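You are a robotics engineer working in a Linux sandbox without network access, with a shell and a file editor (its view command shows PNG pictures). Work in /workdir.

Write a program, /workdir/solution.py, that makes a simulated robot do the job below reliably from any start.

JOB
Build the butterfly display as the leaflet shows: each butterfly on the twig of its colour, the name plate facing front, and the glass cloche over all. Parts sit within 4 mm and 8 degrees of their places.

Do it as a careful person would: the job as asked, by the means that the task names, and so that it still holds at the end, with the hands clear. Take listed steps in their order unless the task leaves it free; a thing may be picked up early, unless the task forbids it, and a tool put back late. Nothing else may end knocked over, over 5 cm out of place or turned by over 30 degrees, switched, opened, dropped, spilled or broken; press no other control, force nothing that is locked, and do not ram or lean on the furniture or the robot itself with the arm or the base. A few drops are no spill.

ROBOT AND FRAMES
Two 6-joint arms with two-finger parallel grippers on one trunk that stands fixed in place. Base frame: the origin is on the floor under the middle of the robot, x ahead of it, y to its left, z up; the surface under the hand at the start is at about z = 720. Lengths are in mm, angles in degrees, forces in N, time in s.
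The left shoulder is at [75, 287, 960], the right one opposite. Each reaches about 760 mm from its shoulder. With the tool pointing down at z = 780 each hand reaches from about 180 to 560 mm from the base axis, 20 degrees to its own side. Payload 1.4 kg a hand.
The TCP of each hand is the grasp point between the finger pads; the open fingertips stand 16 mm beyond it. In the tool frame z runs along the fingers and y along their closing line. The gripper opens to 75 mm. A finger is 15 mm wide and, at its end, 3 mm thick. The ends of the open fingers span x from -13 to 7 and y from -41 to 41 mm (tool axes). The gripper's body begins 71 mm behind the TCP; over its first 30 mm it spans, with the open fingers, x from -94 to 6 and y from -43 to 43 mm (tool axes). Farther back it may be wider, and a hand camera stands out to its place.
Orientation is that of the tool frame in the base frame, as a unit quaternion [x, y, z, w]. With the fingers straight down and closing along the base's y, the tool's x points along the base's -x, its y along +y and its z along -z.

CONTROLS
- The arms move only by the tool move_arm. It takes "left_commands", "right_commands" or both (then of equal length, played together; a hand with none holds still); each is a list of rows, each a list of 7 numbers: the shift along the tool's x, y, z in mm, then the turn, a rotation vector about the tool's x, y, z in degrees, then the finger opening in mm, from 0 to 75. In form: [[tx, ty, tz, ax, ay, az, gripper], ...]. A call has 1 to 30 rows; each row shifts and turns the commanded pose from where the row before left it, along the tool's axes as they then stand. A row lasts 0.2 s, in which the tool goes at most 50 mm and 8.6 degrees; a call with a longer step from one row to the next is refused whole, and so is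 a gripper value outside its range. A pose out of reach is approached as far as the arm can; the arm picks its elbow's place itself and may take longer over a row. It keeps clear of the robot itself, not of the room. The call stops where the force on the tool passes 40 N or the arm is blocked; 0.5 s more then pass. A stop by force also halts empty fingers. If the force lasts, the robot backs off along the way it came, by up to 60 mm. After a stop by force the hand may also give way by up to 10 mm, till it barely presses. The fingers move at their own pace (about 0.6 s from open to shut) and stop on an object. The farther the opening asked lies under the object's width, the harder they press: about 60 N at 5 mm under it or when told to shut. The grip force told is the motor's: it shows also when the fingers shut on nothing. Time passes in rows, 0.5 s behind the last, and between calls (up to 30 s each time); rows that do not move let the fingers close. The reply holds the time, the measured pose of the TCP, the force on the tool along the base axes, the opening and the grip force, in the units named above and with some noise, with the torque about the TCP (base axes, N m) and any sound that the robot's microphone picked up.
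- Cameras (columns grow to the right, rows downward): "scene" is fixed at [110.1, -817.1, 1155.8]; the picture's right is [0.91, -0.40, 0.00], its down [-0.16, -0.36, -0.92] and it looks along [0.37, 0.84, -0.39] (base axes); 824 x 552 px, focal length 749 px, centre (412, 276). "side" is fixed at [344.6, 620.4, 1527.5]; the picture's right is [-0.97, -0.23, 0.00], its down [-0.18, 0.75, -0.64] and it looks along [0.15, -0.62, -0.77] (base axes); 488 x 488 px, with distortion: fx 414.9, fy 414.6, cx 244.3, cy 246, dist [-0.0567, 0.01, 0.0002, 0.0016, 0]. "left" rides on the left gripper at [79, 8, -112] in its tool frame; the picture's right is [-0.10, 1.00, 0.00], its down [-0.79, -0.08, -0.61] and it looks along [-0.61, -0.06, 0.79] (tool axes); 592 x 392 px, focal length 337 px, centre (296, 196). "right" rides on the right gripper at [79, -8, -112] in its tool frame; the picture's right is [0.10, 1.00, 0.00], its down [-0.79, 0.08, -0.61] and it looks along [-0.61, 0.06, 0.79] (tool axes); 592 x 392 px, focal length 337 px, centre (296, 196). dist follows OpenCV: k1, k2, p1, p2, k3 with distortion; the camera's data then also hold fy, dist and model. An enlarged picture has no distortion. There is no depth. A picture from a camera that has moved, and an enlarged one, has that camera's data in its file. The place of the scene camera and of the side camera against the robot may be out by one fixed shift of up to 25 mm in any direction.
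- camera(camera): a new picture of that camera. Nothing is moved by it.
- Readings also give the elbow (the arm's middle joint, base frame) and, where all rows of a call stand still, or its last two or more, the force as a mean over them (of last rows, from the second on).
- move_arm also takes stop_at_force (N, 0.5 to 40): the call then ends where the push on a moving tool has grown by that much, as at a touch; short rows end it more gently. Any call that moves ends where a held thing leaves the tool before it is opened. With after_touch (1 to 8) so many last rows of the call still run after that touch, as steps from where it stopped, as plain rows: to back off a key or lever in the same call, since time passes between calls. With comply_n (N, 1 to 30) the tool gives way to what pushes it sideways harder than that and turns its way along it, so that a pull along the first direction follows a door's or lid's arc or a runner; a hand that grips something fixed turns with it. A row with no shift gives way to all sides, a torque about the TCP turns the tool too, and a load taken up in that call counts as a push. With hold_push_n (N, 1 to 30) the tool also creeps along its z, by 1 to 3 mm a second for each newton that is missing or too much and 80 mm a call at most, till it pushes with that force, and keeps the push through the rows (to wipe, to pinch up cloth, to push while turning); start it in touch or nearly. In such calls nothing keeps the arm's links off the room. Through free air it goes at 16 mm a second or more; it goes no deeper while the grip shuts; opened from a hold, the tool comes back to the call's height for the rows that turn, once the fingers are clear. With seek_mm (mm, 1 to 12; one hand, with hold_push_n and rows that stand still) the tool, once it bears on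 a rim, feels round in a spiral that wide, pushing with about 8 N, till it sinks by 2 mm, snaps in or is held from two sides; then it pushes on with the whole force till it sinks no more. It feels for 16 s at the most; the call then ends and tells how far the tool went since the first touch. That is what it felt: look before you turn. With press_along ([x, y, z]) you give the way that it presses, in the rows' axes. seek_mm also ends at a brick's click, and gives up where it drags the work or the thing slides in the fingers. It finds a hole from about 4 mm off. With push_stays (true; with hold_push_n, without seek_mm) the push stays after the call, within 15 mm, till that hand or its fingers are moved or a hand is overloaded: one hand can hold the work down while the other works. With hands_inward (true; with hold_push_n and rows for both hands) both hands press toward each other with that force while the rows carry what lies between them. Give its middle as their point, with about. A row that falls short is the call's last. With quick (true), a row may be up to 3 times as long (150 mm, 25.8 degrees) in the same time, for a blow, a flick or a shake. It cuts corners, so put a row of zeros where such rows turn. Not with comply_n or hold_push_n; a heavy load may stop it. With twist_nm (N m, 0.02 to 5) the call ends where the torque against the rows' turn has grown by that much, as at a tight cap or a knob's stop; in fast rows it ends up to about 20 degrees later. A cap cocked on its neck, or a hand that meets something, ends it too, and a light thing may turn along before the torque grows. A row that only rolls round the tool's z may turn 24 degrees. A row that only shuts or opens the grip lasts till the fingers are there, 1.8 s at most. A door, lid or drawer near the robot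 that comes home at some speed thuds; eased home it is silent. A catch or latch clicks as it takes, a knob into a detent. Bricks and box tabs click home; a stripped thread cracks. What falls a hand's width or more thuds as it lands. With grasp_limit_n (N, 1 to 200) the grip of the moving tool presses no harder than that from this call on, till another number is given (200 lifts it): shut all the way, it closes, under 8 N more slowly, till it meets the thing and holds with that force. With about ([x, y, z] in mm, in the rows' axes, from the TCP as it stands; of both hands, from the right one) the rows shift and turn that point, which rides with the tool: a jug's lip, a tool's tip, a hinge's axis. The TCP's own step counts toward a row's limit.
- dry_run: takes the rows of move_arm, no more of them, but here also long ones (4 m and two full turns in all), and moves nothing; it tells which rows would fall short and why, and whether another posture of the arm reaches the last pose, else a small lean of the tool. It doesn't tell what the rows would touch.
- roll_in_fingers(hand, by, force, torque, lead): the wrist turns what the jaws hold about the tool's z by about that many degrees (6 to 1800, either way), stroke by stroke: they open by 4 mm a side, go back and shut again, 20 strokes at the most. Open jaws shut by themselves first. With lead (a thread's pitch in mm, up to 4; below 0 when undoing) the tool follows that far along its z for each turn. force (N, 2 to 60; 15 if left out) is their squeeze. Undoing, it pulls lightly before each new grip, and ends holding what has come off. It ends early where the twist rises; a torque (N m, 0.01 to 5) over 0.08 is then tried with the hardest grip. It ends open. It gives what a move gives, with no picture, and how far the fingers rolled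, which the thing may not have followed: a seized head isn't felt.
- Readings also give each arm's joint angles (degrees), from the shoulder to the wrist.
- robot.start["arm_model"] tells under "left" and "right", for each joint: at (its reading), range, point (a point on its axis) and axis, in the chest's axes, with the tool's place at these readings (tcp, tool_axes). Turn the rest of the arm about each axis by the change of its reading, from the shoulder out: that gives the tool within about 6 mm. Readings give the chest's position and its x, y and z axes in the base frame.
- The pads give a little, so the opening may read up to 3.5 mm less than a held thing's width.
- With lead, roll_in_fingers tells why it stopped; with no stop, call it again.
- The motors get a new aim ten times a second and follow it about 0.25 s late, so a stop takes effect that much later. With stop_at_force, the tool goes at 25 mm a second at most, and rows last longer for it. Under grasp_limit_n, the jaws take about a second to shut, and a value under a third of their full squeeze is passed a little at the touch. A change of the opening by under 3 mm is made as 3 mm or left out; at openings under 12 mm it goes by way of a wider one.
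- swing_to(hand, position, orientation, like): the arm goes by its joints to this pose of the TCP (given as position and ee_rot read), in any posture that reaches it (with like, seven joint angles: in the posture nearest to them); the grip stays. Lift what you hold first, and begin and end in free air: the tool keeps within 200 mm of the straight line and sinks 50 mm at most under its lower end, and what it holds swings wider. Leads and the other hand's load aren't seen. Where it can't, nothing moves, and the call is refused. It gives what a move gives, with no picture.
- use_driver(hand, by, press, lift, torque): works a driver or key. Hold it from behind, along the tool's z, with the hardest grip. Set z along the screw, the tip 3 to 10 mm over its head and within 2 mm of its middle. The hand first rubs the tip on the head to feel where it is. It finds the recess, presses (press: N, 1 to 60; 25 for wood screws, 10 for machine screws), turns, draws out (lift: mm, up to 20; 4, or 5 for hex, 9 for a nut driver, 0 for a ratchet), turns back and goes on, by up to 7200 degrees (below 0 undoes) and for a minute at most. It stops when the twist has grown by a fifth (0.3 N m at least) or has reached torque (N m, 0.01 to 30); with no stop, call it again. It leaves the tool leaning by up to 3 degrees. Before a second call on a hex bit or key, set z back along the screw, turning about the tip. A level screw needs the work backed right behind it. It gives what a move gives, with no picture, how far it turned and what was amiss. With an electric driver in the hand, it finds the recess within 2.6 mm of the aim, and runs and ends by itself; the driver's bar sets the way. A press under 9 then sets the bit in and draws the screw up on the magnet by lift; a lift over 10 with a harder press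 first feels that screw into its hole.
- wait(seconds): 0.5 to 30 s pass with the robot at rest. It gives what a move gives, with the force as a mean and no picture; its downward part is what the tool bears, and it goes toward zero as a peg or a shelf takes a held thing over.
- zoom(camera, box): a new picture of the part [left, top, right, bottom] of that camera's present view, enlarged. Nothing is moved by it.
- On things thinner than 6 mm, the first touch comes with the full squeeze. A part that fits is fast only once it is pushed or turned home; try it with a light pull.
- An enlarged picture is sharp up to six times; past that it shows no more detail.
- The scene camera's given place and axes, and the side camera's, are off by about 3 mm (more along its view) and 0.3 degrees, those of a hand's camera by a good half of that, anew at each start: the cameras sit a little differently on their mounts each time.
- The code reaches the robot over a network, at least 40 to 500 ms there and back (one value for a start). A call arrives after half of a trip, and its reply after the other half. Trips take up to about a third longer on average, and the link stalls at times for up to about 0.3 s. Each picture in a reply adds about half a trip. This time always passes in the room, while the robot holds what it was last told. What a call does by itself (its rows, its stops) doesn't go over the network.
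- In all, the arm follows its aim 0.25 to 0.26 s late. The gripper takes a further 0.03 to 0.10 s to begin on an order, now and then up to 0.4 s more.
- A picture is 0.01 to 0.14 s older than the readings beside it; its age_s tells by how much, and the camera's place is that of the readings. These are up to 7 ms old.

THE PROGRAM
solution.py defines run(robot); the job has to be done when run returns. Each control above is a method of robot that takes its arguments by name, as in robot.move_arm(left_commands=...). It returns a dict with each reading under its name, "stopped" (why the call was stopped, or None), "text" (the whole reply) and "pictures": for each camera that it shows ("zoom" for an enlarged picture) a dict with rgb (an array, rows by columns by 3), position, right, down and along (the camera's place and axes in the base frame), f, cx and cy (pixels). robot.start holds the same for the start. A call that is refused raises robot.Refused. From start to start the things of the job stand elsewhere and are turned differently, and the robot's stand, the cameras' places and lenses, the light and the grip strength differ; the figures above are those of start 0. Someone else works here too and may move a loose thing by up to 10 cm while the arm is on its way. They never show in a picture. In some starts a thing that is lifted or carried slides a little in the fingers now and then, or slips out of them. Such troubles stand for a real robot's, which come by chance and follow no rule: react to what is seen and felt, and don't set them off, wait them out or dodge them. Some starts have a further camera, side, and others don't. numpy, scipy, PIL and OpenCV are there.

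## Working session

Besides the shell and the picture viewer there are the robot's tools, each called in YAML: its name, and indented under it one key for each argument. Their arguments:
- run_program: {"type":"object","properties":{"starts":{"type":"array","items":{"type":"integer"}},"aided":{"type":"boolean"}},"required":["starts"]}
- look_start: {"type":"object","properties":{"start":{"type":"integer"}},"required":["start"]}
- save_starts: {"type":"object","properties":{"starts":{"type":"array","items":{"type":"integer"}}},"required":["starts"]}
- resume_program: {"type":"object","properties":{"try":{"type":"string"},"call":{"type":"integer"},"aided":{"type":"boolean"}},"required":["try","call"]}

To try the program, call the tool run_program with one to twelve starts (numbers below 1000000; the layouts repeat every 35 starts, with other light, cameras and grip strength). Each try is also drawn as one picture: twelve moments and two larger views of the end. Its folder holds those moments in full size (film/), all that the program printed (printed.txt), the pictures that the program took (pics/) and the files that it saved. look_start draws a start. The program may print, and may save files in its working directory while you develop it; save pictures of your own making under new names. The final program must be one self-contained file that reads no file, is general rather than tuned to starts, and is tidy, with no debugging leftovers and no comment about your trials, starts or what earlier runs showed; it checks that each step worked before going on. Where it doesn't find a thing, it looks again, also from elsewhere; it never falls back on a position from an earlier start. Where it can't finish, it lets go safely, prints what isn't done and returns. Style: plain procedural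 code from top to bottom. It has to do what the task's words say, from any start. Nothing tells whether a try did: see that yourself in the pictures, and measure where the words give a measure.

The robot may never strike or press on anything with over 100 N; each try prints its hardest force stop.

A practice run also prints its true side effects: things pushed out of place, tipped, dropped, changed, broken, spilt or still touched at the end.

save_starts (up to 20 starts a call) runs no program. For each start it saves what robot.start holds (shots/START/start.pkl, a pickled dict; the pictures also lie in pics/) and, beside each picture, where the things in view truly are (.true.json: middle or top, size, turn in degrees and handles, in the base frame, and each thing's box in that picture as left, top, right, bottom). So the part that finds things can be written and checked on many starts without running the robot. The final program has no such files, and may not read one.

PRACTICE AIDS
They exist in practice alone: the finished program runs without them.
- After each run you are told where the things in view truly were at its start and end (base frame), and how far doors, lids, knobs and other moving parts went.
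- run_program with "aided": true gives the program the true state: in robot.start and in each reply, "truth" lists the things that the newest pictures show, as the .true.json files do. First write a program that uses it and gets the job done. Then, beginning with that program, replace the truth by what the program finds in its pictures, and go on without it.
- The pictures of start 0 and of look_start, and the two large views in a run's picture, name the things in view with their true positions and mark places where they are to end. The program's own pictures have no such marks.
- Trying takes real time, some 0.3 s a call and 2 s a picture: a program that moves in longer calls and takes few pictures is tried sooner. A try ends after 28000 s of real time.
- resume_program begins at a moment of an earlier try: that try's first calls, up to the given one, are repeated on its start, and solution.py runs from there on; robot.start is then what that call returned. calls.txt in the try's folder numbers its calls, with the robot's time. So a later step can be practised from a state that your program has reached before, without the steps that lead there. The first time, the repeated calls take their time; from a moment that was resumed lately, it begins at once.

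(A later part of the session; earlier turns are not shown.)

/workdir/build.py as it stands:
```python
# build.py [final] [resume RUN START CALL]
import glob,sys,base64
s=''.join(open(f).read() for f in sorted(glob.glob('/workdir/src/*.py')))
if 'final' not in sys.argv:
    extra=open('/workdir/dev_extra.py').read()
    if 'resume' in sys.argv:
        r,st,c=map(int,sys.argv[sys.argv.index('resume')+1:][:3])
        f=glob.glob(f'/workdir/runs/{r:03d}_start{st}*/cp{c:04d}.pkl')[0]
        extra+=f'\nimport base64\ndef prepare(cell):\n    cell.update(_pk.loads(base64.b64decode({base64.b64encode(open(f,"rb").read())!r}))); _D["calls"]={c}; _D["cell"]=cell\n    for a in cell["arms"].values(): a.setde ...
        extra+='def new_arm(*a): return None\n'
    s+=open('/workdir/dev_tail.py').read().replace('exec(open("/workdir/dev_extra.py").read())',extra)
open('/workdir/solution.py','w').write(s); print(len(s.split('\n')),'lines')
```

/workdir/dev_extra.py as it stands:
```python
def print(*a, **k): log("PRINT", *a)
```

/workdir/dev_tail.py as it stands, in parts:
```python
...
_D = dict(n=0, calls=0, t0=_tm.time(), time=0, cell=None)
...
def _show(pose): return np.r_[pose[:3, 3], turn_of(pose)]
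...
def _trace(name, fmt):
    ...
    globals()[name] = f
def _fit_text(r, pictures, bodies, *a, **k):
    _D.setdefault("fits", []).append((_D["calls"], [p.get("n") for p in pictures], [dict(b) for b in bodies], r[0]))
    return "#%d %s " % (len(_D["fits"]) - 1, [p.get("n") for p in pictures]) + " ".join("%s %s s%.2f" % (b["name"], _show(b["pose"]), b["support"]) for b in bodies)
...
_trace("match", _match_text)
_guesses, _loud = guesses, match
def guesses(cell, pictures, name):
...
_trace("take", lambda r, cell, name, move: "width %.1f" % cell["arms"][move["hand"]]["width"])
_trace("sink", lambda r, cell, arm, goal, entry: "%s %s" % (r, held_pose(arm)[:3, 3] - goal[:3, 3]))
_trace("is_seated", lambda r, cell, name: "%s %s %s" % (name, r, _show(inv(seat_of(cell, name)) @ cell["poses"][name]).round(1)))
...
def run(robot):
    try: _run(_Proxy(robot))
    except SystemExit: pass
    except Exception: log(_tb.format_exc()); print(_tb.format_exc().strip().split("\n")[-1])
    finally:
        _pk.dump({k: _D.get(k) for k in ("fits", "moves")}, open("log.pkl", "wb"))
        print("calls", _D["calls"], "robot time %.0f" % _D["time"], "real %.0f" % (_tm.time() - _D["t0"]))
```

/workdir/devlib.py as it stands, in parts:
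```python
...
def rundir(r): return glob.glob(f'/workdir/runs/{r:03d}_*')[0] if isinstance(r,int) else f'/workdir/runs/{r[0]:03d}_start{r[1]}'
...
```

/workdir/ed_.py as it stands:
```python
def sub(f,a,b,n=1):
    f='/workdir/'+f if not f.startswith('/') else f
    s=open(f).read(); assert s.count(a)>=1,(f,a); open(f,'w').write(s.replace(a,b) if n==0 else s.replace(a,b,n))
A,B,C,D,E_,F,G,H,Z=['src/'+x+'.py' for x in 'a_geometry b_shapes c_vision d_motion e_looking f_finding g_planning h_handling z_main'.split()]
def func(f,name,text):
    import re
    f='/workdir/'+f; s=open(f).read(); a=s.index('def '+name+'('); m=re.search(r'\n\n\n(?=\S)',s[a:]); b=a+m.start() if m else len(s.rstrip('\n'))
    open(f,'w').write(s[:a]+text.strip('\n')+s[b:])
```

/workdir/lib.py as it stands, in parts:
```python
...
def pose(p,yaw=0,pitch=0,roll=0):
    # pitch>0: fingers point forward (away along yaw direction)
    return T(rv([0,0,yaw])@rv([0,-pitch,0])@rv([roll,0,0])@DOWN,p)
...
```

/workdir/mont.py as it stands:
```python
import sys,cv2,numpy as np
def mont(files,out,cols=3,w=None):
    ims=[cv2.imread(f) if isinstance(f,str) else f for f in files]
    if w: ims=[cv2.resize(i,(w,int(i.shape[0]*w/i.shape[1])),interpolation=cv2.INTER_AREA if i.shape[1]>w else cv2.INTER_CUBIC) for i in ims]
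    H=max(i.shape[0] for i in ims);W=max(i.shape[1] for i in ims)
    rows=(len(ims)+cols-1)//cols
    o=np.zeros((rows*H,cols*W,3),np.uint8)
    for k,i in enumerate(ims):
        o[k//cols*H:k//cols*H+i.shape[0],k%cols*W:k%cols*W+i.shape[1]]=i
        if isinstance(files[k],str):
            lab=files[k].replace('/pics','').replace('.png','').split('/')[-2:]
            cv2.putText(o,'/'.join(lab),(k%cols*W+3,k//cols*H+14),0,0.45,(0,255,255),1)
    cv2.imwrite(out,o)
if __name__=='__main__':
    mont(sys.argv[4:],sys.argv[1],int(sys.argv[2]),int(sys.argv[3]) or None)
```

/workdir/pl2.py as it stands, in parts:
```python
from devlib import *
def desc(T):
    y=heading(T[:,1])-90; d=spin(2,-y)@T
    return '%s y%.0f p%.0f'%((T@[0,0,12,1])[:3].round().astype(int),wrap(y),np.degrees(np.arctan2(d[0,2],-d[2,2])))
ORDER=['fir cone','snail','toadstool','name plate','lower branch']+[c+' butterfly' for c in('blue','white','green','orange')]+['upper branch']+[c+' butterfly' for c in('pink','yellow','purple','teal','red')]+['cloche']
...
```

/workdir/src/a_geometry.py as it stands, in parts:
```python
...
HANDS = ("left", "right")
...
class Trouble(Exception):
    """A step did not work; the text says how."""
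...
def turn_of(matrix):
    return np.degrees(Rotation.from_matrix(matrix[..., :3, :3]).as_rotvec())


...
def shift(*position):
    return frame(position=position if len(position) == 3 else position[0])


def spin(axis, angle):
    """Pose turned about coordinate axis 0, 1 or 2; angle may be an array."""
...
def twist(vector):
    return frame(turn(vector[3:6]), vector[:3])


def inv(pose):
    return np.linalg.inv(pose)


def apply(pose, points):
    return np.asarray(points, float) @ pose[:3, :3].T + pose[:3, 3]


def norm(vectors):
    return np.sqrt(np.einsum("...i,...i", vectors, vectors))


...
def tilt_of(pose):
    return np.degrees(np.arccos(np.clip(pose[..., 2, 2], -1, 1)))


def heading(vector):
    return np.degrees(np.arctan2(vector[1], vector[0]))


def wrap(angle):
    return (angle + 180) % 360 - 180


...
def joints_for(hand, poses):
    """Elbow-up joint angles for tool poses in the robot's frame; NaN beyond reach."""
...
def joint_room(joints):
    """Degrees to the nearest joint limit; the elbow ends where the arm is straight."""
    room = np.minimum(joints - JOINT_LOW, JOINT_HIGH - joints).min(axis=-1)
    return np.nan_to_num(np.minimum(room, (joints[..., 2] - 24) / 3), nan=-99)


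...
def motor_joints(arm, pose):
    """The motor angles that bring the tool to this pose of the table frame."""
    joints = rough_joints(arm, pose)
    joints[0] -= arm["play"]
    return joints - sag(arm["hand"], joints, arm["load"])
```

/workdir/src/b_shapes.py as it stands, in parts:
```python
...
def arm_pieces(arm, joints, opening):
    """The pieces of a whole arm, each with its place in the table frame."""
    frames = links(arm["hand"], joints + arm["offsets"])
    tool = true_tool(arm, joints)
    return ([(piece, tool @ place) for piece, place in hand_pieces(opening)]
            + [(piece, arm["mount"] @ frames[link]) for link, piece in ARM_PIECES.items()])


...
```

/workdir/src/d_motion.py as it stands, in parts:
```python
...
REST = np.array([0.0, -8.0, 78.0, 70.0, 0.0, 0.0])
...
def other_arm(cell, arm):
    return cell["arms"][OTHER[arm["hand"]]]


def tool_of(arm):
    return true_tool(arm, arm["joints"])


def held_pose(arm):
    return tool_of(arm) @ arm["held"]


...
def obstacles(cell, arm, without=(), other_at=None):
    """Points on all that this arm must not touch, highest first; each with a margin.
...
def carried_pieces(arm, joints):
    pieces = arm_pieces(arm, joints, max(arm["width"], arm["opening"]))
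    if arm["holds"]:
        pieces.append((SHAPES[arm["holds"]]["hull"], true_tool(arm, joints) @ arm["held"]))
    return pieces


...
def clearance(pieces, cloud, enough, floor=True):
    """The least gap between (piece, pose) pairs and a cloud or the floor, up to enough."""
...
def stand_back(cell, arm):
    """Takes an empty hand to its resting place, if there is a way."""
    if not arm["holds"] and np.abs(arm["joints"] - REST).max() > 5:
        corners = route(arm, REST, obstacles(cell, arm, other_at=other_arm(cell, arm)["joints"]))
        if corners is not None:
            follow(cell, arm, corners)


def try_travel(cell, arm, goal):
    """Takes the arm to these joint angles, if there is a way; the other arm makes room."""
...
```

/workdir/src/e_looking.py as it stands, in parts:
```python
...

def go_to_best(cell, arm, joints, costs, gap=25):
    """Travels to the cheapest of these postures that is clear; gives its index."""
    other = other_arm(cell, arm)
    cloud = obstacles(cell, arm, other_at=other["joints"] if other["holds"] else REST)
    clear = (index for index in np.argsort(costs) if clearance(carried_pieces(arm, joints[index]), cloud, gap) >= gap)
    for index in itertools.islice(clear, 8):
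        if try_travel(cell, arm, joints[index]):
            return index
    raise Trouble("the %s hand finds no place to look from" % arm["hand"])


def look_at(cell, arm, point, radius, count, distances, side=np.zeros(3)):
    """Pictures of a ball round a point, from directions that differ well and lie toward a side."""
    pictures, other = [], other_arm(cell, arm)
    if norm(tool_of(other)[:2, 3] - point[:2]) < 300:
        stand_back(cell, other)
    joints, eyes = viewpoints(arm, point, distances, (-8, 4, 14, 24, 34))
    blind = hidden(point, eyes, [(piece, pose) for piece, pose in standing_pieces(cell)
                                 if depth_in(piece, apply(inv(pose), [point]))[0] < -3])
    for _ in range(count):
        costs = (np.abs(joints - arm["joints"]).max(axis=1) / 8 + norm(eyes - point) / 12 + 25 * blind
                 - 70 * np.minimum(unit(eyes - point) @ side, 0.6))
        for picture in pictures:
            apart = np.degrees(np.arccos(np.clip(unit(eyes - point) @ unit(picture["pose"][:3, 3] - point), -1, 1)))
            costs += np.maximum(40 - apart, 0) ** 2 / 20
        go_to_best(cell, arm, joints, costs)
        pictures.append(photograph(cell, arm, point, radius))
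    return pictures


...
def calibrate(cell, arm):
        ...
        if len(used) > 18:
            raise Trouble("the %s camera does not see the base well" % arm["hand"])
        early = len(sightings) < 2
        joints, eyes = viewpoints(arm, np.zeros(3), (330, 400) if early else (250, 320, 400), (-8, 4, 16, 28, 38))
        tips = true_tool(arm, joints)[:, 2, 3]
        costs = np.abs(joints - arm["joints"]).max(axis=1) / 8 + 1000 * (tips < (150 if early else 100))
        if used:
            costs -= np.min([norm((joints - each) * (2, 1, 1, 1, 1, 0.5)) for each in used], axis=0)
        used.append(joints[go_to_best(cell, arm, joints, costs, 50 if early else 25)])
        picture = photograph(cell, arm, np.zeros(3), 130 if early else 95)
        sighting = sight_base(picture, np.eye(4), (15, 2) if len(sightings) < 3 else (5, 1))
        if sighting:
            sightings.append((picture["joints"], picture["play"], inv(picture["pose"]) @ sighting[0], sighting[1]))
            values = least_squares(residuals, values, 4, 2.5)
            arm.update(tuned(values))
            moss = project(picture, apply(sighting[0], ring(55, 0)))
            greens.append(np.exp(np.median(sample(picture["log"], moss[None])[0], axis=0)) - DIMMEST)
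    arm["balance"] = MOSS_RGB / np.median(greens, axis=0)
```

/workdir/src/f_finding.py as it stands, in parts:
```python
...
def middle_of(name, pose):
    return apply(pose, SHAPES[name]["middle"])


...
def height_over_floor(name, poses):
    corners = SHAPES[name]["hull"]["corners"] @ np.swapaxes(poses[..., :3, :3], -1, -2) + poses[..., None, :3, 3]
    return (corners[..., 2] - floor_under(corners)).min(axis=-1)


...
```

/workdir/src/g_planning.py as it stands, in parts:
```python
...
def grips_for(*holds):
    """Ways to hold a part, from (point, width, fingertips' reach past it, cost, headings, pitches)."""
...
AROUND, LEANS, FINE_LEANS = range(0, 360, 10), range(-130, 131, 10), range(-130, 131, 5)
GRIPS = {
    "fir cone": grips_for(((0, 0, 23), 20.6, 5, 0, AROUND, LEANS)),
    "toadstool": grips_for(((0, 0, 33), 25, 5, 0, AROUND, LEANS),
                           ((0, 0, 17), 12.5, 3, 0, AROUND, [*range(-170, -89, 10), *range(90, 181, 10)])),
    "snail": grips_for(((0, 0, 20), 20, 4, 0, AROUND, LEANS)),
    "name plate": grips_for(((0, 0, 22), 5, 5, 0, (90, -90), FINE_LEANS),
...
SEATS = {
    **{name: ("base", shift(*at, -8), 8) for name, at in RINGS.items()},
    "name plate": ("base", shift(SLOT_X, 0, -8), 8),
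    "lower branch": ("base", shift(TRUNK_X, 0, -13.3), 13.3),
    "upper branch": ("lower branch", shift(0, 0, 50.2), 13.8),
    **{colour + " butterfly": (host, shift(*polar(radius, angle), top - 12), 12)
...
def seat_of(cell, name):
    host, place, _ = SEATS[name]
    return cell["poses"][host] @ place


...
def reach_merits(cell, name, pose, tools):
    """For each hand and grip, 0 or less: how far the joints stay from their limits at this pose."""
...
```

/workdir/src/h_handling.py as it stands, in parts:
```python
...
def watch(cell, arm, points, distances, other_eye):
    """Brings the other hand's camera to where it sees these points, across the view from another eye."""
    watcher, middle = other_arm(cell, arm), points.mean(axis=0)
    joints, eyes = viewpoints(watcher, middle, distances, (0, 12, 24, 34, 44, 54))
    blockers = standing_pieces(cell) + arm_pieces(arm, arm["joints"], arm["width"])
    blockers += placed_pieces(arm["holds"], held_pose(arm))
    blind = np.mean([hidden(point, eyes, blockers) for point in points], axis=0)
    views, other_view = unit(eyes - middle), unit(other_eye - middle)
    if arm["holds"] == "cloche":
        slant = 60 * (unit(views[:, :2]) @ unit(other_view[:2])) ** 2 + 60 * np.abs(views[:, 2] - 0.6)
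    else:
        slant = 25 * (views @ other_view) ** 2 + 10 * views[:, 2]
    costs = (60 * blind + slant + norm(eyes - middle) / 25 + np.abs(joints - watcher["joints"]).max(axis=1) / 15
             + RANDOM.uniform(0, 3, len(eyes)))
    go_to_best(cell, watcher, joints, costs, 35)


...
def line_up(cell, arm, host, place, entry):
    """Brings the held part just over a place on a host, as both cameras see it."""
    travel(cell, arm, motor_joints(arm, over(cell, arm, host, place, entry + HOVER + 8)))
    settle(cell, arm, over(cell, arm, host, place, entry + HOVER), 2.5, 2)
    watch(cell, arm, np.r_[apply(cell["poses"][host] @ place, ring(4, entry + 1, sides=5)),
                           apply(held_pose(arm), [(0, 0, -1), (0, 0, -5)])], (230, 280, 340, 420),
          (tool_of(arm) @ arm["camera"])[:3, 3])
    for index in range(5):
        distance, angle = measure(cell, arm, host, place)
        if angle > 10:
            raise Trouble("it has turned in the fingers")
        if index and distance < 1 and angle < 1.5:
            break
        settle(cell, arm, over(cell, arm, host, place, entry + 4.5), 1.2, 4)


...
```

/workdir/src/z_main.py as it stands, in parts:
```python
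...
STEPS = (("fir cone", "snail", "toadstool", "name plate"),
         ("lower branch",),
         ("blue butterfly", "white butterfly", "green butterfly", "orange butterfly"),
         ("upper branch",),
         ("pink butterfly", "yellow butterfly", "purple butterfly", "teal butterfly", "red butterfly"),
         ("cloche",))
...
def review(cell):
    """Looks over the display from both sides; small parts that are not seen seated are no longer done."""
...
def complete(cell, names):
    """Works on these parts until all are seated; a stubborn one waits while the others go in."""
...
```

```bash
cd /workdir && python3 - <<'EOF'
from ed_ import *
s=open('dev_tail.py').read()
a=s.index('def _fit_text'); b=s.index('_guesses, _loud')
s=s[:a]+'''def _record(pictures, name, pose):
    _D.setdefault("fits", []).append((_D["calls"], [p.get("n") for p in pictures], [dict(name=name, pose=pose)], [p["pose"] for p in pictures]))
    return "#%d %s" % (len(_D["fits"]) - 1, [p.get("n") for p in pictures])
_fit_edges = fit_edges
def fit_edges(pictures, name, *a, **k):
    r = _fit_edges(pictures, name, *a, **k); _D["last"] = (_D.get("last", []) + [r])[-2:]; return r
def _match_text(r, cell, pictures, name, pose, doubt, slack=None):
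    f = [f for f in _D["last"] if np.allclose(f["pose"], r[0])][0]
    return "%s %s %s d%s r%.2f s%.2f" % (_record(f["pictures"], name, r[0]), name, _show(r[0]).round(1), np.r_[r[0][:3, 3] - pose[:3, 3], turn_of(r[0] @ inv(pose))].round(1), r[1], f["support"])
def _reg_text(r, cell, pictures, host, blockers=()):
    if r is None: return "%s %s NONE" % (_record(pictures, host, cell["poses"][host]), host)
    c = cell["poses"][host][:3, 3]
    return "%s %s s%.2f yaw %.1f %s" % (_record(r, host, cell["poses"][host]), host, _D["last"][-1]["support"], turn_of(cell["poses"][host])[2], " ".join(str((apply(a["pose"] @ inv(b["pose"]), c) - c).round(1)) for a, b in zip(r, pictures)))
_match = match
_trace("match", _match_text)
_trace("registered", _reg_text)
_trace("observe", lambda r, cell, arm, host, place: "off %s drift %s" % (_show(inv(cell["poses"][host] @ place) @ r[0]).round(1), r[1].round(1)))
_trace("follow_base", lambda r, cell, pictures: "%s fit %s s%.2f" % (_show(cell["poses"]["base"]).round(1), _show(_D["last"][-1]["pose"]).round(1), _D["last"][-1]["support"]))
'''+s[b:]
s=s.replace('''_trace("sink", lambda r, cell, arm, goal, entry: "%s %s" % (r, held_pose(arm)[:3, 3] - goal[:3, 3]))''','''_trace("sink", lambda r, cell, arm, host, place, entry: "%s" % (held_pose(arm)[:3, 3] - (cell["poses"][host] @ place)[:3, 3]).round(1))''')
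s=s.replace('''"real %.0f" % (_tm.time() - _D["t0"]))''','''"real %.0f" % (_tm.time() - _D["t0"]), "cpu %.0f" % _tm.process_time(), "rss", __import__("resource").getrusage(0).ru_maxrss // 1024)''')
open('dev_tail.py','w').write(s)
sub('build.py','''    for a in cell["arms"].values(): a.setdefault("gripped",0)\\n''','''    for a in cell["arms"].values(): a.setdefault("gripped",0); a.setdefault("drift",np.zeros(3))\\n''')
EOF
cat dev_tail.py | sed -n 36,75p; python3 build.py; python3 -c "import solution"; rm -f log.txt
```

```text
        try: r = g(*a, **k)
        except Trouble as e: log(name, "TROUBLE", e); raise
        try: log(name, fmt(r, *a, **k), "(%.1fs)" % (_tm.time() - t))
        except Exception as e: log(name, "fmt error", repr(e))
        return r
    globals()[name] = f
def _record(pictures, name, pose):
    _D.setdefault("fits", []).append((_D["calls"], [p.get("n") for p in pictures], [dict(name=name, pose=pose)], [p["pose"] for p in pictures]))
    return "#%d %s" % (len(_D["fits"]) - 1, [p.get("n") for p in pictures])
_fit_edges = fit_edges
def fit_edges(pictures, name, *a, **k):
    r = _fit_edges(pictures, name, *a, **k); _D["last"] = (_D.get("last", []) + [r])[-2:]; return r
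def _match_text(r, cell, pictures, name, pose, doubt, slack=None):
    f = [f for f in _D["last"] if np.allclose(f["pose"], r[0])][0]
    return "%s %s %s d%s r%.2f s%.2f" % (_record(f["pictures"], name, r[0]), name, _show(r[0]).round(1), np.r_[r[0][:3, 3] - pose[:3, 3], turn_of(r[0] @ inv(pose))].round(1), r[1], f["support"])
def _reg_text(r, cell, pictures, host, blockers=()):
    if r is None: return "%s %s NONE" % (_record(pictures, host, cell["poses"][host]), host)
    c = cell["poses"][host][:3, 3]
    return "%s %s s%.2f yaw %.1f %s" % (_record(r, host, cell["poses"][host]), host, _D["last"][-1]["support"], turn_of(cell["poses"][host])[2], " ".join(str((apply(a["pose"] @ inv(b["pose"]), c) - c).round(1)) for a, b in zip(r, pictures)))
_match = match
_trace("match", _match_text)
_trace("registered", _reg_text)
_trace("observe", lambda r, cell, arm, host, place: "off %s drift %s" % (_show(inv(cell["poses"][host] @ place) @ r[0]).round(1), r[1].round(1)))
_trace("follow_base", lambda r, cell, pictures: "%s fit %s s%.2f" % (_show(cell["poses"]["base"]).round(1), _show(_D["last"][-1]["pose"]).round(1), _D["last"][-1]["support"]))
_guesses, _loud = guesses, match
def guesses(cell, pictures, name):
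    global match
    match = _match
    try: g = _guesses(cell, pictures, name)
    finally: match = _loud
    log("guesses", name, np.array([x[1] for x in g]), (middle_of(name, g[0][0]).round(), "tilt %.0f" % tilt_of(g[0][0])) if g else None); return g
def _grip_text(T):
    y = heading(T[:, 1]) - 90; d = spin(2, -y) @ T
    return "%s y%.0f p%.0f" % ((T @ [0, 0, 14, 1])[:3].round().astype(int), wrap(y), np.degrees(np.arctan2(d[0, 2], -d[2, 2])))
_trace("plan", lambda m, cell, name, regrip=False: "%s merit %.0f %s %s %s" % (name, m["merit"] + 20, m["hand"], _grip_text(m["tool"]), "" if m["final"] else "STOP %s" % _show(m["end"]).round()))
_trace("take", lambda r, cell, name, move: "width %.1f" % cell["arms"][move["hand"]]["width"])
_trace("sink", lambda r, cell, arm, host, place, entry: "%s" % (held_pose(arm)[:3, 3] - (cell["poses"][host] @ place)[:3, 3]).round(1))
_trace("is_seated", lambda r, cell, name: "%s %s %s" % (name, r, _show(inv(seat_of(cell, name)) @ cell["poses"][name]).round(1)))
for _n in ("put", "locate", "set_down", "review"): _trace(_n, lambda r, *a, **k: "")
_install = install
2053 lines
```

```bash
cd /workdir && ls runs | tr '\n' ' '; cat layouts.py; cat > dry.py <<'EOF'
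# offline flow test: kinematic fake robot, stubbed vision.  dry.py cellfile...
from devlib import *
import traceback
G=globals()
class Fake:
    class Refused(Exception): pass
    def __init__(s,cell): s.cell=cell; s.cmd={h:a['command'].copy() for h,a in cell['arms'].items()}; s.w={h:75. for h in HANDS}; s.calls=0; s.rows=0; s.pics=0; s.worst=[]
    def move_arm(s,left_commands=None,right_commands=None,**k):
        h='left' if left_commands else 'right'; rows=left_commands or right_commands; s.calls+=1; s.rows+=len(rows); arm=s.cell['arms'][h]
        assert len(rows)<=30
        for r in rows:
            assert norm(np.array(r[:3]))<=50 and norm(np.array(r[3:6]))<=8.6 and 0<=r[6]<=75,r
            s.cmd[h]=s.cmd[h]@twist(np.array(r[:6])); s.w[h]=r[6] if r[6]>0 else arm['gripped']-(0 if arm['holds'] else 1)
        j=joints_for(h,s.cmd[h]); assert joint_room(j)>-4,j
        out=dict(stopped=None)
        for x in HANDS: out.update({x+'_position':s.cmd[x][:3,3],x+'_ee_rot':Rotation.from_matrix(s.cmd[x][:3,:3]).as_quat(),x+'_width':s.w[x]})
        return out
def photograph(cell,arm,point,radius):
    cell['robot'].pics+=1
    return dict(pose=tool_of(arm)@arm['camera'],other_arm=[])
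def match(cell,pictures,name,pose,doubt,slack=None): return pose,0.8
def registered(cell,pictures,host,blockers=()): return pictures
def follow_base(cell,pictures): pass
def guesses(cell,pictures,name): return []
from pl2 import desc
_plan=plan
def plan(cell,name,regrip=False):
    t=time.time(); m=_plan(cell,name,regrip)
    OUT.append('%s %.0f%s %s'%(name[:4],m['merit']+20,m['hand'][0],desc(m['tool']).split('] ')[1])+('' if m['final'] else ' ->STOP%s t%.0f'%(middle_of(name,m['end']).round(),tilt_of(m['end'])))+(' %.0fs'%(time.time()-t) if time.time()-t>3 else '')); return m
def print(*a): OUT.append('<<'+' '.join(map(str,a))+'>>')
OUT=[]
import builtins
def load(f):
    cell=pickle.load(open(f,'rb')); cell.update(hints={},tries=dict.fromkeys(SEATS,0)); cell.setdefault('done',[])
    for a in cell['arms'].values(): a.setdefault('gripped',0); a.setdefault('drift',np.zeros(3))
    cell['robot']=Fake(cell); return cell
def go(cell,steps=STEPS):
    due=[]; t=time.time(); OUT.clear()
    try:
        for step in steps:
            due+=step; complete(cell,due)
            if len(step)>1: review(cell)
        for a in cell['arms'].values(): stand_back(cell,a)
    except Trouble as e: print('STOP',e)
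    except Exception: print(traceback.format_exc())
    r=cell['robot']; return '%.0fs calls %d rows %d pics %d: '%(time.time()-t,r.calls,r.rows,r.pics)+' | '.join(OUT)
if __name__=='__main__':
    for f in sys.argv[1:]:
        if '/' in f and not f.endswith('pkl'): r,s=map(int,f.split('/')); f=sorted(glob.glob(rundir((r,s))+'/cp*.pkl'))[0]
        elif not f.endswith('pkl'): f=f'v/cell{f}.pkl'
        builtins.print(f[-24:],go(load(f)),flush=True)
EOF
(python3 dry.py 17/0 17/7 17/9 > /tmp/d1.txt 2>&1 &) ; python3 dry.py 17/15 17/18 17/2; sleep 5; cat /tmp/d1.txt
```

```text
002_start0 004_start0 005_start0 006_start0 007_start0 008_start0 009_start0 010_start1 011_start1 012_start11 012_start13 012_start15 012_start18 012_start2 012_start7 013_start0 014_start0 015_start0 015_start7 016_start0 016_start7 016_start9 017_start0 017_start15 017_start18 017_start2 017_start7 017_start9 018_start7 019_start7 import json,glob,numpy as np
def truth(n):
    out={}
    for f in sorted(glob.glob(f'/workdir/shots/{n}/pics/*.true.json')):
        d=json.load(open(f))
        for t in (d if isinstance(d,list) else d.get('things',d)): out[t['name']]=t
    return out
def table(n):
    T=truth(n); b=T['round cloche base']; a=np.radians(b['yaw']+90); c,s=np.cos(a),np.sin(a)
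    out={}
    for k,t in T.items():
        d=np.array(t['centre'])-[b['centre'][0],b['centre'][1],765]
        out[k]=(np.array([c*d[0]+s*d[1],-s*d[0]+c*d[1],d[2]]),(t['yaw']-b['yaw']+180)%360-180,t['tilt'])
    return b,out
if __name__=='__main__':
    for n in range(25):
        b,o=table(n); s=f"{n:2d} B{b['centre'][0]:.0f},{b['centre'][1]:.0f},{b['yaw']+90:.0f}"
        for k in ('lower branch','upper branch','fir cone','toadstool','snail shell'):
            if k in o: p,y,t=o[k]; s+=f" |{k[0]} {p[0]:.0f},{p[1]:.0f},{p[2]:.0f} y{y:.0f} t{t}"
            else: s+=f" |{k[0]} -"
        ex=[k for k in o if 'cloche' in k and 'base' not in k]
        print(s,[(o[k][0].round()) for k in ex])
s/017_start15/cp0077.pkl 0s calls 1 rows 7 pics 0: <<Traceback (most recent call last):
  File "/workdir/dry.py", line 41, in go
    due+=step; complete(cell,due)
               ~~~~~~~~^^^^^^^^^^
  File "/workdir/src/z_main.py", line 52, in complete
    if install(cell, name):
       ~~~~~~~^^^^^^^^^^^^
  File "/workdir/src/h_handling.py", line 257, in install
    locate(cell, name)
    ~~~~~~^^^^^^^^^^^^
  File "/workdir/src/f_finding.py", line 254, in locate
    if inspect(cell, name, last):
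       ~~~~~~~^^^^^^^^^^^^^^^^^^
  File "/workdir/src/f_finding.py", line 232, in inspect
    pictures = look_at(cell, arm, point, SHAPES[name]["radius"] + 25, 2 + (name in RINGS), (200, 250, 320),
                       -side if side[2] < -0.4 else side)
  File "/workdir/src/e_looking.py", line 65, in look_at
    pictures.append(photograph(cell, arm, point, radius))
                    ~~~~~~~~~~^^^^^^^^^^^^^^^^^^^^^^^^^^
  File "/workdir/src/e_looking.py", line 10, in photograph
    reply = cell["robot"].zoom(camera=arm["hand"], box=[*map(float, middle - half), *map(float, middle + half)])
            ^^^^^^^^^^^^^^^^^^
AttributeError: 'Fake' object has no attribute 'zoom'
>>
s/017_start18/cp0075.pkl 0s calls 1 rows 7 pics 0: <<Traceback (most recent call last):
  File "/workdir/dry.py", line 41, in go
    due+=step; complete(cell,due)
               ~~~~~~~~^^^^^^^^^^
  File "/workdir/src/z_main.py", line 52, in complete
    if install(cell, name):
       ~~~~~~~^^^^^^^^^^^^
  File "/workdir/src/h_handling.py", line 257, in install
    locate(cell, name)
    ~~~~~~^^^^^^^^^^^^
  File "/workdir/src/f_finding.py", line 254, in locate
    if inspect(cell, name, last):
       ~~~~~~~^^^^^^^^^^^^^^^^^^
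  File "/workdir/src/f_finding.py", line 232, in inspect
    pictures = look_at(cell, arm, point, SHAPES[name]["radius"] + 25, 2 + (name in RINGS), (200, 250, 320),
                       -side if side[2] < -0.4 else side)
  File "/workdir/src/e_looking.py", line 65, in look_at
    pictures.append(photograph(cell, arm, point, radius))
                    ~~~~~~~~~~^^^^^^^^^^^^^^^^^^^^^^^^^^
  File "/workdir/src/e_looking.py", line 10, in photograph
    reply = cell["robot"].zoom(camera=arm["hand"], box=[*map(float, middle - half), *map(float, middle + half)])
            ^^^^^^^^^^^^^^^^^^
AttributeError: 'Fake' object has no attribute 'zoom'
>>
ns/017_start0/cp0075.pkl 0s calls 1 rows 9 pics 0: <<Traceback (most recent call last):
  File "/workdir/dry.py", line 41, in go
    due+=step; complete(cell,due)
               ~~~~~~~~^^^^^^^^^^
  File "/workdir/src/z_main.py", line 52, in complete
    if install(cell, name):
       ~~~~~~~^^^^^^^^^^^^
  File "/workdir/src/h_handling.py", line 257, in install
    locate(cell, name)
    ~~~~~~^^^^^^^^^^^^
  File "/workdir/src/f_finding.py", line 254, in locate
    if inspect(cell, name, last):
       ~~~~~~~^^^^^^^^^^^^^^^^^^
  File "/workdir/src/f_finding.py", line 232, in inspect
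    pictures = look_at(cell, arm, point, SHAPES[name]["radius"] + 25, 2 + (name in RINGS), (200, 250, 320),
                       -side if side[2] < -0.4 else side)
  File "/workdir/src/e_looking.py", line 65, in look_at
    pictures.append(photograph(cell, arm, point, radius))
                    ~~~~~~~~~~^^^^^^^^^^^^^^^^^^^^^^^^^^
  File "/workdir/src/e_looking.py", line 10, in photograph
    reply = cell["robot"].zoom(camera=arm["hand"], box=[*map(float, middle - half), *map(float, middle + half)])
            ^^^^^^^^^^^^^^^^^^
AttributeError: 'Fake' object has no attribute 'zoom'
>>
ns/017_start7/cp0076.pkl 0s calls 1 rows 10 pics 0: <<Traceback (most recent call last):
  File "/workdir/dry.py", line 41, in go
    due+=step; complete(cell,due)
               ~~~~~~~~^^^^^^^^^^
  File "/workdir/src/z_main.py", line 52, in complete
    if install(cell, name):
       ~~~~~~~^^^^^^^^^^^^
  File "/workdir/src/h_handling.py", line 257, in install
    locate(cell, name)
    ~~~~~~^^^^^^^^^^^^
  File "/workdir/src/f_finding.py", line 254, in locate
    if inspect(cell, name, last):
       ~~~~~~~^^^^^^^^^^^^^^^^^^
  File "/workdir/src/f_finding.py", line 232, in inspect
    pictures = look_at(cell, arm, point, SHAPES[name]["radius"] + 25, 2 + (name in RINGS), (200, 250, 320),
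                       -side if side[2] < -0.4 else side)
  File "/workdir/src/e_looking.py", line 65, in look_at
    pictures.append(photograph(cell, arm, point, radius))
                    ~~~~~~~~~~^^^^^^^^^^^^^^^^^^^^^^^^^^
  File "/workdir/src/e_looking.py", line 10, in photograph
    reply = cell["robot"].zoom(camera=arm["hand"], box=[*map(float, middle - half), *map(float, middle + half)])
            ^^^^^^^^^^^^^^^^^^
AttributeError: 'Fake' object has no attribute 'zoom'
>>
ns/017_start9/cp0080.pkl 0s calls 1 rows 7 pics 0: <<Traceback (most recent call last):
  File "/workdir/dry.py", line 41, in go
    due+=step; complete(cell,due)
               ~~~~~~~~^^^^^^^^^^
  File "/workdir/src/z_main.py", line 52, in complete
    if install(cell, name):
       ~~~~~~~^^^^^^^^^^^^
  File "/workdir/src/h_handling.py", line 257, in install
    locate(cell, name)
    ~~~~~~^^^^^^^^^^^^
  File "/workdir/src/f_finding.py", line 254, in locate
    if inspect(cell, name, last):
       ~~~~~~~^^^^^^^^^^^^^^^^^^
  File "/workdir/src/f_finding.py", line 232, in inspect
    pictures = look_at(cell, arm, point, SHAPES[name]["radius"] + 25, 2 + (name in RINGS), (200, 250, 320),
                       -side if side[2] < -0.4 else side)
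  File "/workdir/src/e_looking.py", line 65, in look_at
    pictures.append(photograph(cell, arm, point, radius))
                    ~~~~~~~~~~^^^^^^^^^^^^^^^^^^^^^^^^^^
  File "/workdir/src/e_looking.py", line 10, in photograph
    reply = cell["robot"].zoom(camera=arm["hand"], box=[*map(float, middle - half), *map(float, middle + half)])
            ^^^^^^^^^^^^^^^^^^
AttributeError: 'Fake' object has no attribute 'zoom'
>>Traceback (most recent call last):
  File "/workdir/dry.py", line 49, in <module>
    if '/' in f and not f.endswith('pkl'): r,s=map(int,f.split('/')); f=sorted(glob.glob(rundir((r,s))+'/cp*.pkl'))[0]
                                                                        ~~~~~~~~~~~~~~~~~~~~~~~~~~~~~~~~~~~~~~~~~~~^^^
IndexError: list index out of range
```

```bash
cd /workdir && python3 - <<'EOF'
from ed_ import *
sub('dry.py','from devlib import *','exec(open("/workdir/devlib.py").read())')
sub('dry.py','from pl2 import desc','''def desc(T):
    y=heading(T[:,1])-90; d=spin(2,-y)@T
    return '%s y%.0f p%.0f'%((T@[0,0,12,1])[:3].round().astype(int),wrap(y),np.degrees(np.arctan2(d[0,2],-d[2,2])))''')
sub('dry.py',"print(traceback.format_exc())","print(traceback.format_exc()[-700:])")
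EOF
tail -3 runs/017_start2/log.txt | cut -c1-200; (python3 dry.py 17/0 17/7 17/9 > /tmp/d1.txt 2>&1 &) ; python3 dry.py 17/15 17/18; sleep 25; cat /tmp/d1.txt
```

```text
[77 105s] guesses red butterfly [0.64 0.64 0.64 0.48 0.44 0.43 0.41 0.4  0.36 0.29 0.27 0.27 0.26 0.24 0.23] (array([  56., -215.,   -5.]), 'tilt 0')
[77 105s] guesses yellow butterfly [0.69 0.35 0.27 0.26 0.23] (array([ -96., -379.,   -4.]), 'tilt 0')
[77 105s] guesses toadstool [0.85 0.48 0.32 0.22 0.12] (array([-64., 344., -29.]), 'tilt 76')
s/017_start15/cp0077.pkl 13s calls 97 rows 563 pics 80: <<fir cone: no grip reaches both the part and its seat>> | <<fir cone: no grip reaches both the part and its seat>> | <<fir cone: no grip reaches both the part and its seat>> | <<fir cone: no grip reaches both the part and its seat>> | snai -1l y-110 p30 | toad 1l y70 p-20 | name -1r y90 p0 | <<fir cone: no grip reaches both the part and its seat>> | <<fir cone: no grip reaches both the part and its seat>> | <<fir cone: no grip reaches both the part and its seat>> | <<fir cone: no grip reaches both the part and its seat>> | <<fir cone: no grip reaches both the part and its seat>> | <<fir cone: no grip reaches both the part and its seat>> | <<fir cone: no grip reaches both the part and its seat>> | <<fir cone: no grip reaches both the part and its seat>> | <<STOP the fir cone would not go into its place>>
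s/017_start18/cp0075.pkl 32s calls 423 rows 2271 pics 267: fir  -1l y-50 p40 | snai -85r y10 p80 ->STOP[-107.  111.  -27.] t91 7s | snai -10r y10 p60 | toad -1l y-40 p40 | name -3r y90 p20 | lowe -27l y-45 p-45 ->STOP[-85. 174.   0.] t0 | <<lower branch: the right hand finds no place to look from; trying again>> | lowe -20l y-45 p-45 ->STOP[-85. 174.   0.] t0 | <<lower branch: the right hand finds no place to look from; trying again>> | lowe -20l y-45 p-45 ->STOP[-85. 174.   0.] t0 | <<lower branch: the right hand finds no place to look from; trying again>> | lowe -20l y-45 p-45 ->STOP[-85. 174.   0.] t0 | <<lower branch: the right hand finds no place to look from; trying again>> | lowe -20l y-45 p-45 ->STOP[-85. 174.   0.] t0 | <<lower branch: the right hand finds no place to look from; trying again>> | lowe -20l y-45 p-45 ->STOP[-85. 174.   0.] t0 | <<lower branch: the right hand finds no place to look from; trying again>> | lowe -20l y-45 p-45 ->STOP[-85. 174.   0.] t0 | <<lower branch: the right hand finds no place to look from; trying again>> | lowe -1r y70 p40 | blue -19r y-90 p-20 | whit -32r y79 p40 | gree -36r y79 p35 | oran -25r y-101 p-5 | uppe -1l y-30 p45 | pink -43r y79 p40 | yell -20r y-90 p-10 | purp -16r y-101 p-15 | teal -18r y-101 p-20 | red  -21r y-101 p-15 | cloc -3l y-40 p75
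ns/017_start0/cp0075.pkl 20s calls 366 rows 2041 pics 254: fir  -0l y-70 p30 | snai -1l y0 p40 | toad 1l y130 p-10 | name -1r y90 p0 | lowe 0l y-60 p30 | blue -10r y90 p25 | whit -9r y-90 p-20 | gree -7r y-90 p-20 | oran -6r y90 p10 | uppe 0r y30 p30 | pink -16r y79 p35 | yell -10r y79 p20 | purp -8r y-90 p-20 | teal -5r y-90 p-20 | red  -7r y-90 p-15 | cloc -2l y-40 p65
ns/017_start7/cp0076.pkl 22s calls 367 rows 2092 pics 254: fir  2r y-180 p0 | snai -1l y120 p30 | toad 0l y-100 p30 | name -1r y90 p0 | lowe 2r y0 p0 | blue -1r y90 p0 | whit -1r y-90 p0 | gree -2r y-90 p0 | oran -1r y-90 p0 | uppe 1r y-60 p-15 | pink -1r y90 p0 | yell -2r y-79 p0 | purp -1r y-90 p0 | teal -1r y-90 p0 | red  -0r y-90 p-5 | cloc -3l y-50 p70
ns/017_start9/cp0080.pkl 22s calls 364 rows 2134 pics 254: fir  -1l y-180 p40 | snai -1l y-70 p30 | toad -0r y70 p60 | name -1r y90 p0 | lowe 2r y0 p0 | blue -0r y90 p0 | whit -0r y-90 p-5 | gree -1r y90 p0 | oran -2r y-90 p0 | uppe 0r y0 p30 | pink -0r y90 p5 | yell -2r y-79 p0 | purp -2r y-90 p0 | teal -1r y-90 p0 | red  0r y-90 p-5 | cloc -3l y-50 p70
```

```bash
cd /workdir && python3 layouts.py | cut -c1-220; python3 - <<'EOF'
exec(open('dry.py').read().split("if __name__")[0])
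c=load(sorted(glob.glob(rundir((17,15))+'/cp*.pkl'))[0])
for n,p in c['poses'].items(): builtins.print(n,middle_of(n,p).round(),tilt_of(p).round(),p[:3,2].round(2))
EOF
```

```text
 0 B496,-50,0 |l -68,191,0 y0 t0 |u -160,176,-1 y18 t0 |f -148,335,-14 y-127 t0 |t -133,444,-15 y-90 t0 |s -61,317,-21 y33 t0 []
 1 B523,-104,1 |l 9,173,-17 y-6 t36 |u 117,188,-1 y-134 t0 |f -142,416,-14 y-25 t0 |t -142,353,-15 y-177 t0 |s -70,267,-21 y-145 t0 []
 2 B512,-90,1 |l -70,189,0 y0 t0 |u 124,176,-1 y-82 t0 |f -127,286,-14 y94 t0 |t -70,341,-27 y-12 t76 |s -68,458,-30 y119 t0 []
 3 B522,0,0 |l -69,190,0 y0 t0 |u 72,180,3 y0 t0 |f -128,458,-23 y-27 t0 |t -140,328,-15 y32 t0 |s -17,465,-30 y72 t0 []
 4 B479,-51,-2 |l -69,191,0 y0 t0 |u 72,180,3 y0 t0 |f -68,389,-14 y-155 t0 |t -148,315,-15 y-82 t0 |s -46,513,-34 y127 t90 []
 5 B522,0,0 |l -69,190,0 y0 t0 |u 72,180,3 y0 t0 |f -44,480,-23 y141 t0 |t -73,378,-15 y-121 t0 |s 8,216,-21 y6 t0 []
 6 B522,50,0 |l -42,168,-11 y-96 t35 |u 72,180,3 y0 t0 |f -69,482,-23 y-61 t0 |t -58,331,-15 y83 t0 |s -151,320,-21 y-24 t0 []
 7 B419,-159,0 |l -69,190,0 y0 t0 |u 20,206,-1 y-148 t0 |f -144,287,-14 y46 t0 |t -139,405,-15 y-57 t0 |s -77,481,-30 y19 t0 []
 8 B464,-59,1 |l -192,178,-24 y-158 t52 |u 42,182,-1 y-140 t0 |f -94,478,-23 y-100 t0 |t 8,470,-24 y-128 t0 |s -52,344,-21 y97 t0 []
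 9 B431,-158,0 |l -69,190,0 y0 t0 |u 39,185,-1 y0 t0 |f -132,433,-14 y160 t0 |t -62,306,-15 y0 t0 |s -91,483,-30 y148 t0 []
10 B522,0,0 |l -32,177,-11 y-121 t35 |u 72,180,3 y0 t0 |f -114,473,-23 y129 t0 |t -151,297,-15 y-99 t0 |s -38,465,-30 y141 t0 []
11 B477,-49,-1 |l -162,165,-19 y-124 t43 |u 120,188,-1 y-34 t0 |f 8,222,-14 y-14 t0 |t -201,314,-25 y132 t156 |s -97,439,-21 y169 t0 []
12 B518,-60,0 |l -142,218,-11 y110 t36 |u 19,193,-1 y126 t0 |f -44,487,-23 y86 t0 |t -139,415,-15 y102 t0 |s -144,285,-21 y128 t0 []
13 B466,-101,0 |l -46,167,-12 y-89 t32 |u 137,177,-10 y118 t50 |f -135,260,-14 y-66 t0 |t 14,478,-24 y-61 t0 |s -140,411,-21 y-81 t0 []
14 B422,-100,0 |l -69,190,0 y0 t0 |u 138,196,-1 y-14 t0 |f -148,225,-14 y-122 t0 |t -96,527,-36 y-77 t76 |s -73,280,-21 y-87 t0 []
15 B472,-100,0 |l -55,205,-11 y-176 t35 |u -160,203,-1 y-175 t0 |f -54,331,-26 y15 t90 |t -151,389,-15 y-73 t0 |s -137,309,-21 y80 t0 []
16 B478,-54,0 |l -69,190,0 y0 t0 |u 72,180,3 y0 t0 |f -139,460,-23 y117 t0 |t -140,251,-15 y162 t0 |s -102,470,-30 y78 t0 []
17 B522,0,0 |l -135,172,-15 y6 t33 |u 119,180,-1 y-41 t0 |f -145,342,-14 y110 t0 |t -11,484,-24 y-155 t0 |s -25,208,-21 y35 t0 []
18 B563,-52,1 |l 4,180,-6 y1 t92 |u -161,282,-1 y2 t0 |f -27,476,-23 y-19 t0 |t 17,469,-24 y-23 t0 |s -71,359,-21 y168 t0 []
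19 B475,-57,-2 |l -68,191,0 y0 t0 |u 74,180,3 y0 t0 |f -148,305,-14 y2 t0 |t -138,397,-15 y-86 t0 |s -61,364,-21 y-108 t0 []
20 B472,-100,0 |l -115,191,-4 y31 t2 |u 124,173,-1 y-160 t0 |f -53,364,-14 y-86 t0 |t -112,481,-24 y-67 t0 |s 8,213,-21 y-9 t0 []
21 B481,-42,0 |l -189,174,-22 y-171 t47 |u 23,174,-9 y96 t47 |f -81,225,-14 y-152 t0 |t -58,325,-15 y-155 t0 |s -92,478,-34 y-98 t90 []
22 B472,-100,0 |l -167,226,-19 y120 t43 |u 127,189,-1 y136 t0 |f -33,468,-23 y-139 t0 |t -40,242,-15 y174 t0 |s -199,304,-34 y-177 t90 []
23 B469,-42,-1 |l -160,152,-6 y14 t93 |u 39,186,-1 y-15 t0 |f -148,481,-23 y56 t0 |t -64,459,-24 y56 t0 |s -139,281,-21 y118 t0 []
24 B472,-100,0 |l -151,147,-17 y-85 t37 |u 20,171,-11 y-149 t58 |f 193,231,-35 y-180 t90 |t -142,438,-15 y-58 t0 |s -148,329,-21 y-32 t0 []
base [  0.   0. -18.] 0.0 [0. 0. 1.]
tray [-16.   3. -28.] 0.0 [0. 0. 1.]
cloche [ 59. 352.  69.] 0.0 [ 0. -0.  1.]
lower branch [-53. 207. -13.] 35.0 [-0.39  0.42  0.82]
upper branch [-159.  204.   -1.] 1.0 [0.01 0.   1.  ]
name plate [-139.   -0.  -19.] 1.0 [ 0.   -0.01  1.  ]
green butterfly [  56. -141.   -4.] 1.0 [ 0.01 -0.    1.  ]
white butterfly [ -95. -306.   -3.] 0.0 [-0.  0.  1.]
orange butterfly [ -94. -231.   -3.] 0.0 [0. 0. 1.]
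blue butterfly [ -19. -261.   -3.] 1.0 [-0.01  0.    1.  ]
purple butterfly [ -19. -186.   -4.] 1.0 [ 0.02 -0.    1.  ]
teal butterfly [ -19. -336.   -3.] 1.0 [-0.03  0.    1.  ]
pink butterfly [ -94. -231.   -3.] 1.0 [-0.   -0.01  1.  ]
red butterfly [  56. -216.   -3.] 3.0 [-0.04  0.01  1.  ]
yellow butterfly [ -95. -381.   -2.] 1.0 [-0.01  0.    1.  ]
toadstool [-148.  392.  -19.] 2.0 [0.02 0.02 1.  ]
snail [-135.  311.  -21.] 4.0 [0.01 0.07 1.  ]
fir cone [-53. 332. -26.] 92.0 [ 0.97  0.25 -0.03]
```

```bash
cd /workdir && cat > /tmp/t1.py <<'EOF'
exec(open('/workdir/dry.py').read().split("if __name__")[0])
P=builtins.print
c=load(sorted(glob.glob(rundir((17,15))+'/cp*.pkl'))[0])
for n in ('snail','toadstool'): c['poses'][n]=seat_of(c,n)
name='fir cone'; pose=c['poses'][name]; cloud=obstacles(c,c['arms']['left'],[name]); g=GRIPS[name]
m=reach_merits(c,name,pose,g['tools'])
R=[]
for i in np.flatnonzero(m[0]>-100):
    T=pose@g['tools'][i]; arm=c['arms']['left']
    gap=min(clearance(arm_pieces(arm,motor_joints(arm,T@shift(0,0,-b)),g['widths'][i]+14),cloud,6) for b in (0,15,45))
    R.append((gap,m[0,i],desc(g['tools'][i]),'world',desc(T)))
for r in sorted(R)[::-1][:8]: P(r)
P(height_over_floor(name,pose))
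EOF
python3 /tmp/t1.py
```

```text
(np.float64(-5.263471963495078), np.float64(0.0), '[ 1  0 24] y-10 p130', 'world', '[-51 333 -27] y14 p38')
(np.float64(-5.773402132995544), np.float64(0.0), '[ 1  0 24] y-40 p130', 'world', '[-51 333 -27] y15 p40')
(np.float64(-5.797455126031537), np.float64(0.0), '[ 1  0 24] y-20 p130', 'world', '[-51 333 -27] y14 p38')
(np.float64(-6.758037163431666), np.float64(0.0), '[ 1  0 24] y0 p130', 'world', '[-51 333 -27] y14 p40')
(np.float64(-6.858914900807761), np.float64(0.0), '[ 0 -1 24] y-50 p130', 'world', '[-51 332 -27] y16 p42')
(np.float64(-6.868744601628542), np.float64(0.0), '[ 1  0 24] y10 p130', 'world', '[-51 333 -27] y13 p42')
(np.float64(-6.898354094289431), np.float64(0.0), '[ 1  0 24] y-30 p130', 'world', '[-51 333 -27] y15 p38')
(np.float64(-8.579500473888082), np.float64(0.0), '[ 0 -1 24] y-60 p120', 'world', '[-51 332 -27] y16 p34')
-0.6183108931542876
```

```bash
cd /workdir && cat > /tmp/t2.py <<'EOF'
exec(open('/workdir/dry.py').read().split("if __name__")[0])
P=builtins.print
c=load(sorted(glob.glob(rundir((17,18))+'/cp*.pkl'))[0])
for n in STEPS[0]: c['poses'][n]=seat_of(c,n)
_g=go_to_best
def go_to_best(cell,arm,joints,costs,gap=25):
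    try: return _g(cell,arm,joints,costs,gap)
    except Trouble:
        other=other_arm(cell,arm); cloud=obstacles(cell,arm,other_at=other['joints'])
        g=np.array([clearance(carried_pieces(arm,j),cloud,gap) for j in joints]); P(len(joints),np.sort(g)[::-1][:10],arm['joints'],other['joints'],tool_of(other)[:3,3],tool_of(other)[:3,2]); raise SystemExit
go(c,STEPS[1:2])
EOF
python3 /tmp/t2.py
```

```text
143 [ 15.41  -4.26  -5.76 -10.88 -13.36 -18.8  -19.17 -20.02 -20.06 -20.66] [-37.09  15.52 107.82  42.21  31.73 -74.04] [-47.89  51.78  88.46  43.93  40.54  86.21] [-116.78  142.72   44.31] [ 0.5   0.5  -0.71]
```

```bash
cd /workdir && python3 - <<'EOF'
from ed_ import *
func(E_,'go_to_best','''
def go_to_best(cell, arm, joints, costs, gap=25):
    """Travels to the cheapest of these postures that is clear; tells whether there was one."""
    other = other_arm(cell, arm)
    cloud = obstacles(cell, arm, other_at=other["joints"] if other["holds"] else REST)
    clear = (goal for goal in joints[np.argsort(costs)] if clearance(carried_pieces(arm, goal), cloud, gap) >= gap)
    return any(try_travel(cell, arm, goal) for goal in itertools.islice(clear, 8))
''')
sub(E_,'''        go_to_best(cell, arm, joints, costs)
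''','''        if not go_to_best(cell, arm, joints, costs):
            raise Trouble("the %s hand finds no place to look from" % arm["hand"])
''')
sub(E_,'''        used.append(joints[go_to_best(cell, arm, joints, costs, 50 if early else 25)])
''','''        go_to_best(cell, arm, joints, costs, 50 if early else 25)
        used.append(arm["joints"])
''')
sub(H,"(230, 280, 340, 420),","(230, 280, 340, 420, 520),")
sub(H,'''    go_to_best(cell, watcher, joints, costs, 35)
''','''    if not go_to_best(cell, watcher, joints, costs, 35) and arm["holds"] == "cloche":
        raise Trouble("the other hand finds no place to watch from")
''')
sub(G,'''grips_for(((0, 0, 23), 20.6, 5, 0, AROUND, LEANS)),''','''grips_for(((0, 0, 23), 20.6, 5, 0, AROUND, LEANS),
                          ((0, 0, 17), 20, 4, 3, AROUND, [*range(-150, -89, 5), *range(90, 151, 5)])),''')
EOF
(python3 dry.py 17/15 1 11 > /tmp/d1.txt 2>&1 &) ; python3 dry.py 17/18 2 13; sleep 15; cat /tmp/d1.txt
```

```text
s/017_start18/cp0075.pkl 28s calls 406 rows 2231 pics 275: fir  -1l y-50 p40 | snai -85r y10 p80 ->STOP[-107.  111.  -27.] t91 7s | snai -10r y10 p60 | toad -1l y-40 p40 | name -3r y90 p20 | lowe -27l y-45 p-45 ->STOP[-85. 174.   0.] t0 | lowe -1l y0 p50 | blue -19r y-90 p-20 | whit -32r y79 p40 | gree -36r y79 p35 | oran -25r y-101 p-5 | uppe -1l y-30 p45 | pink -43r y79 p40 | yell -20r y-90 p-10 | purp -16r y-101 p-15 | teal -18r y-101 p-20 | red  -21r y-101 p-15 | cloc -3l y-40 p75Traceback (most recent call last):
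  File "/workdir/dry.py", line 53, in <module>
    builtins.print(f[-24:],go(load(f)),flush=True)
                              ~~~~^^^
  File "/workdir/dry.py", line 38, in load
    cell['robot']=Fake(cell); return cell
                  ~~~~^^^^^^
  File "/workdir/dry.py", line 7, in __init__
    def __init__(s,cell): s.cell=cell; s.cmd={h:a['command'].copy() for h,a in cell['arms'].items()}; s.w={h:75. for h in HANDS}; s.calls=0; s.rows=0; s.pics=0; s.worst=[]
                                                ~^^^^^^^^^^^
KeyError: 'command'
```

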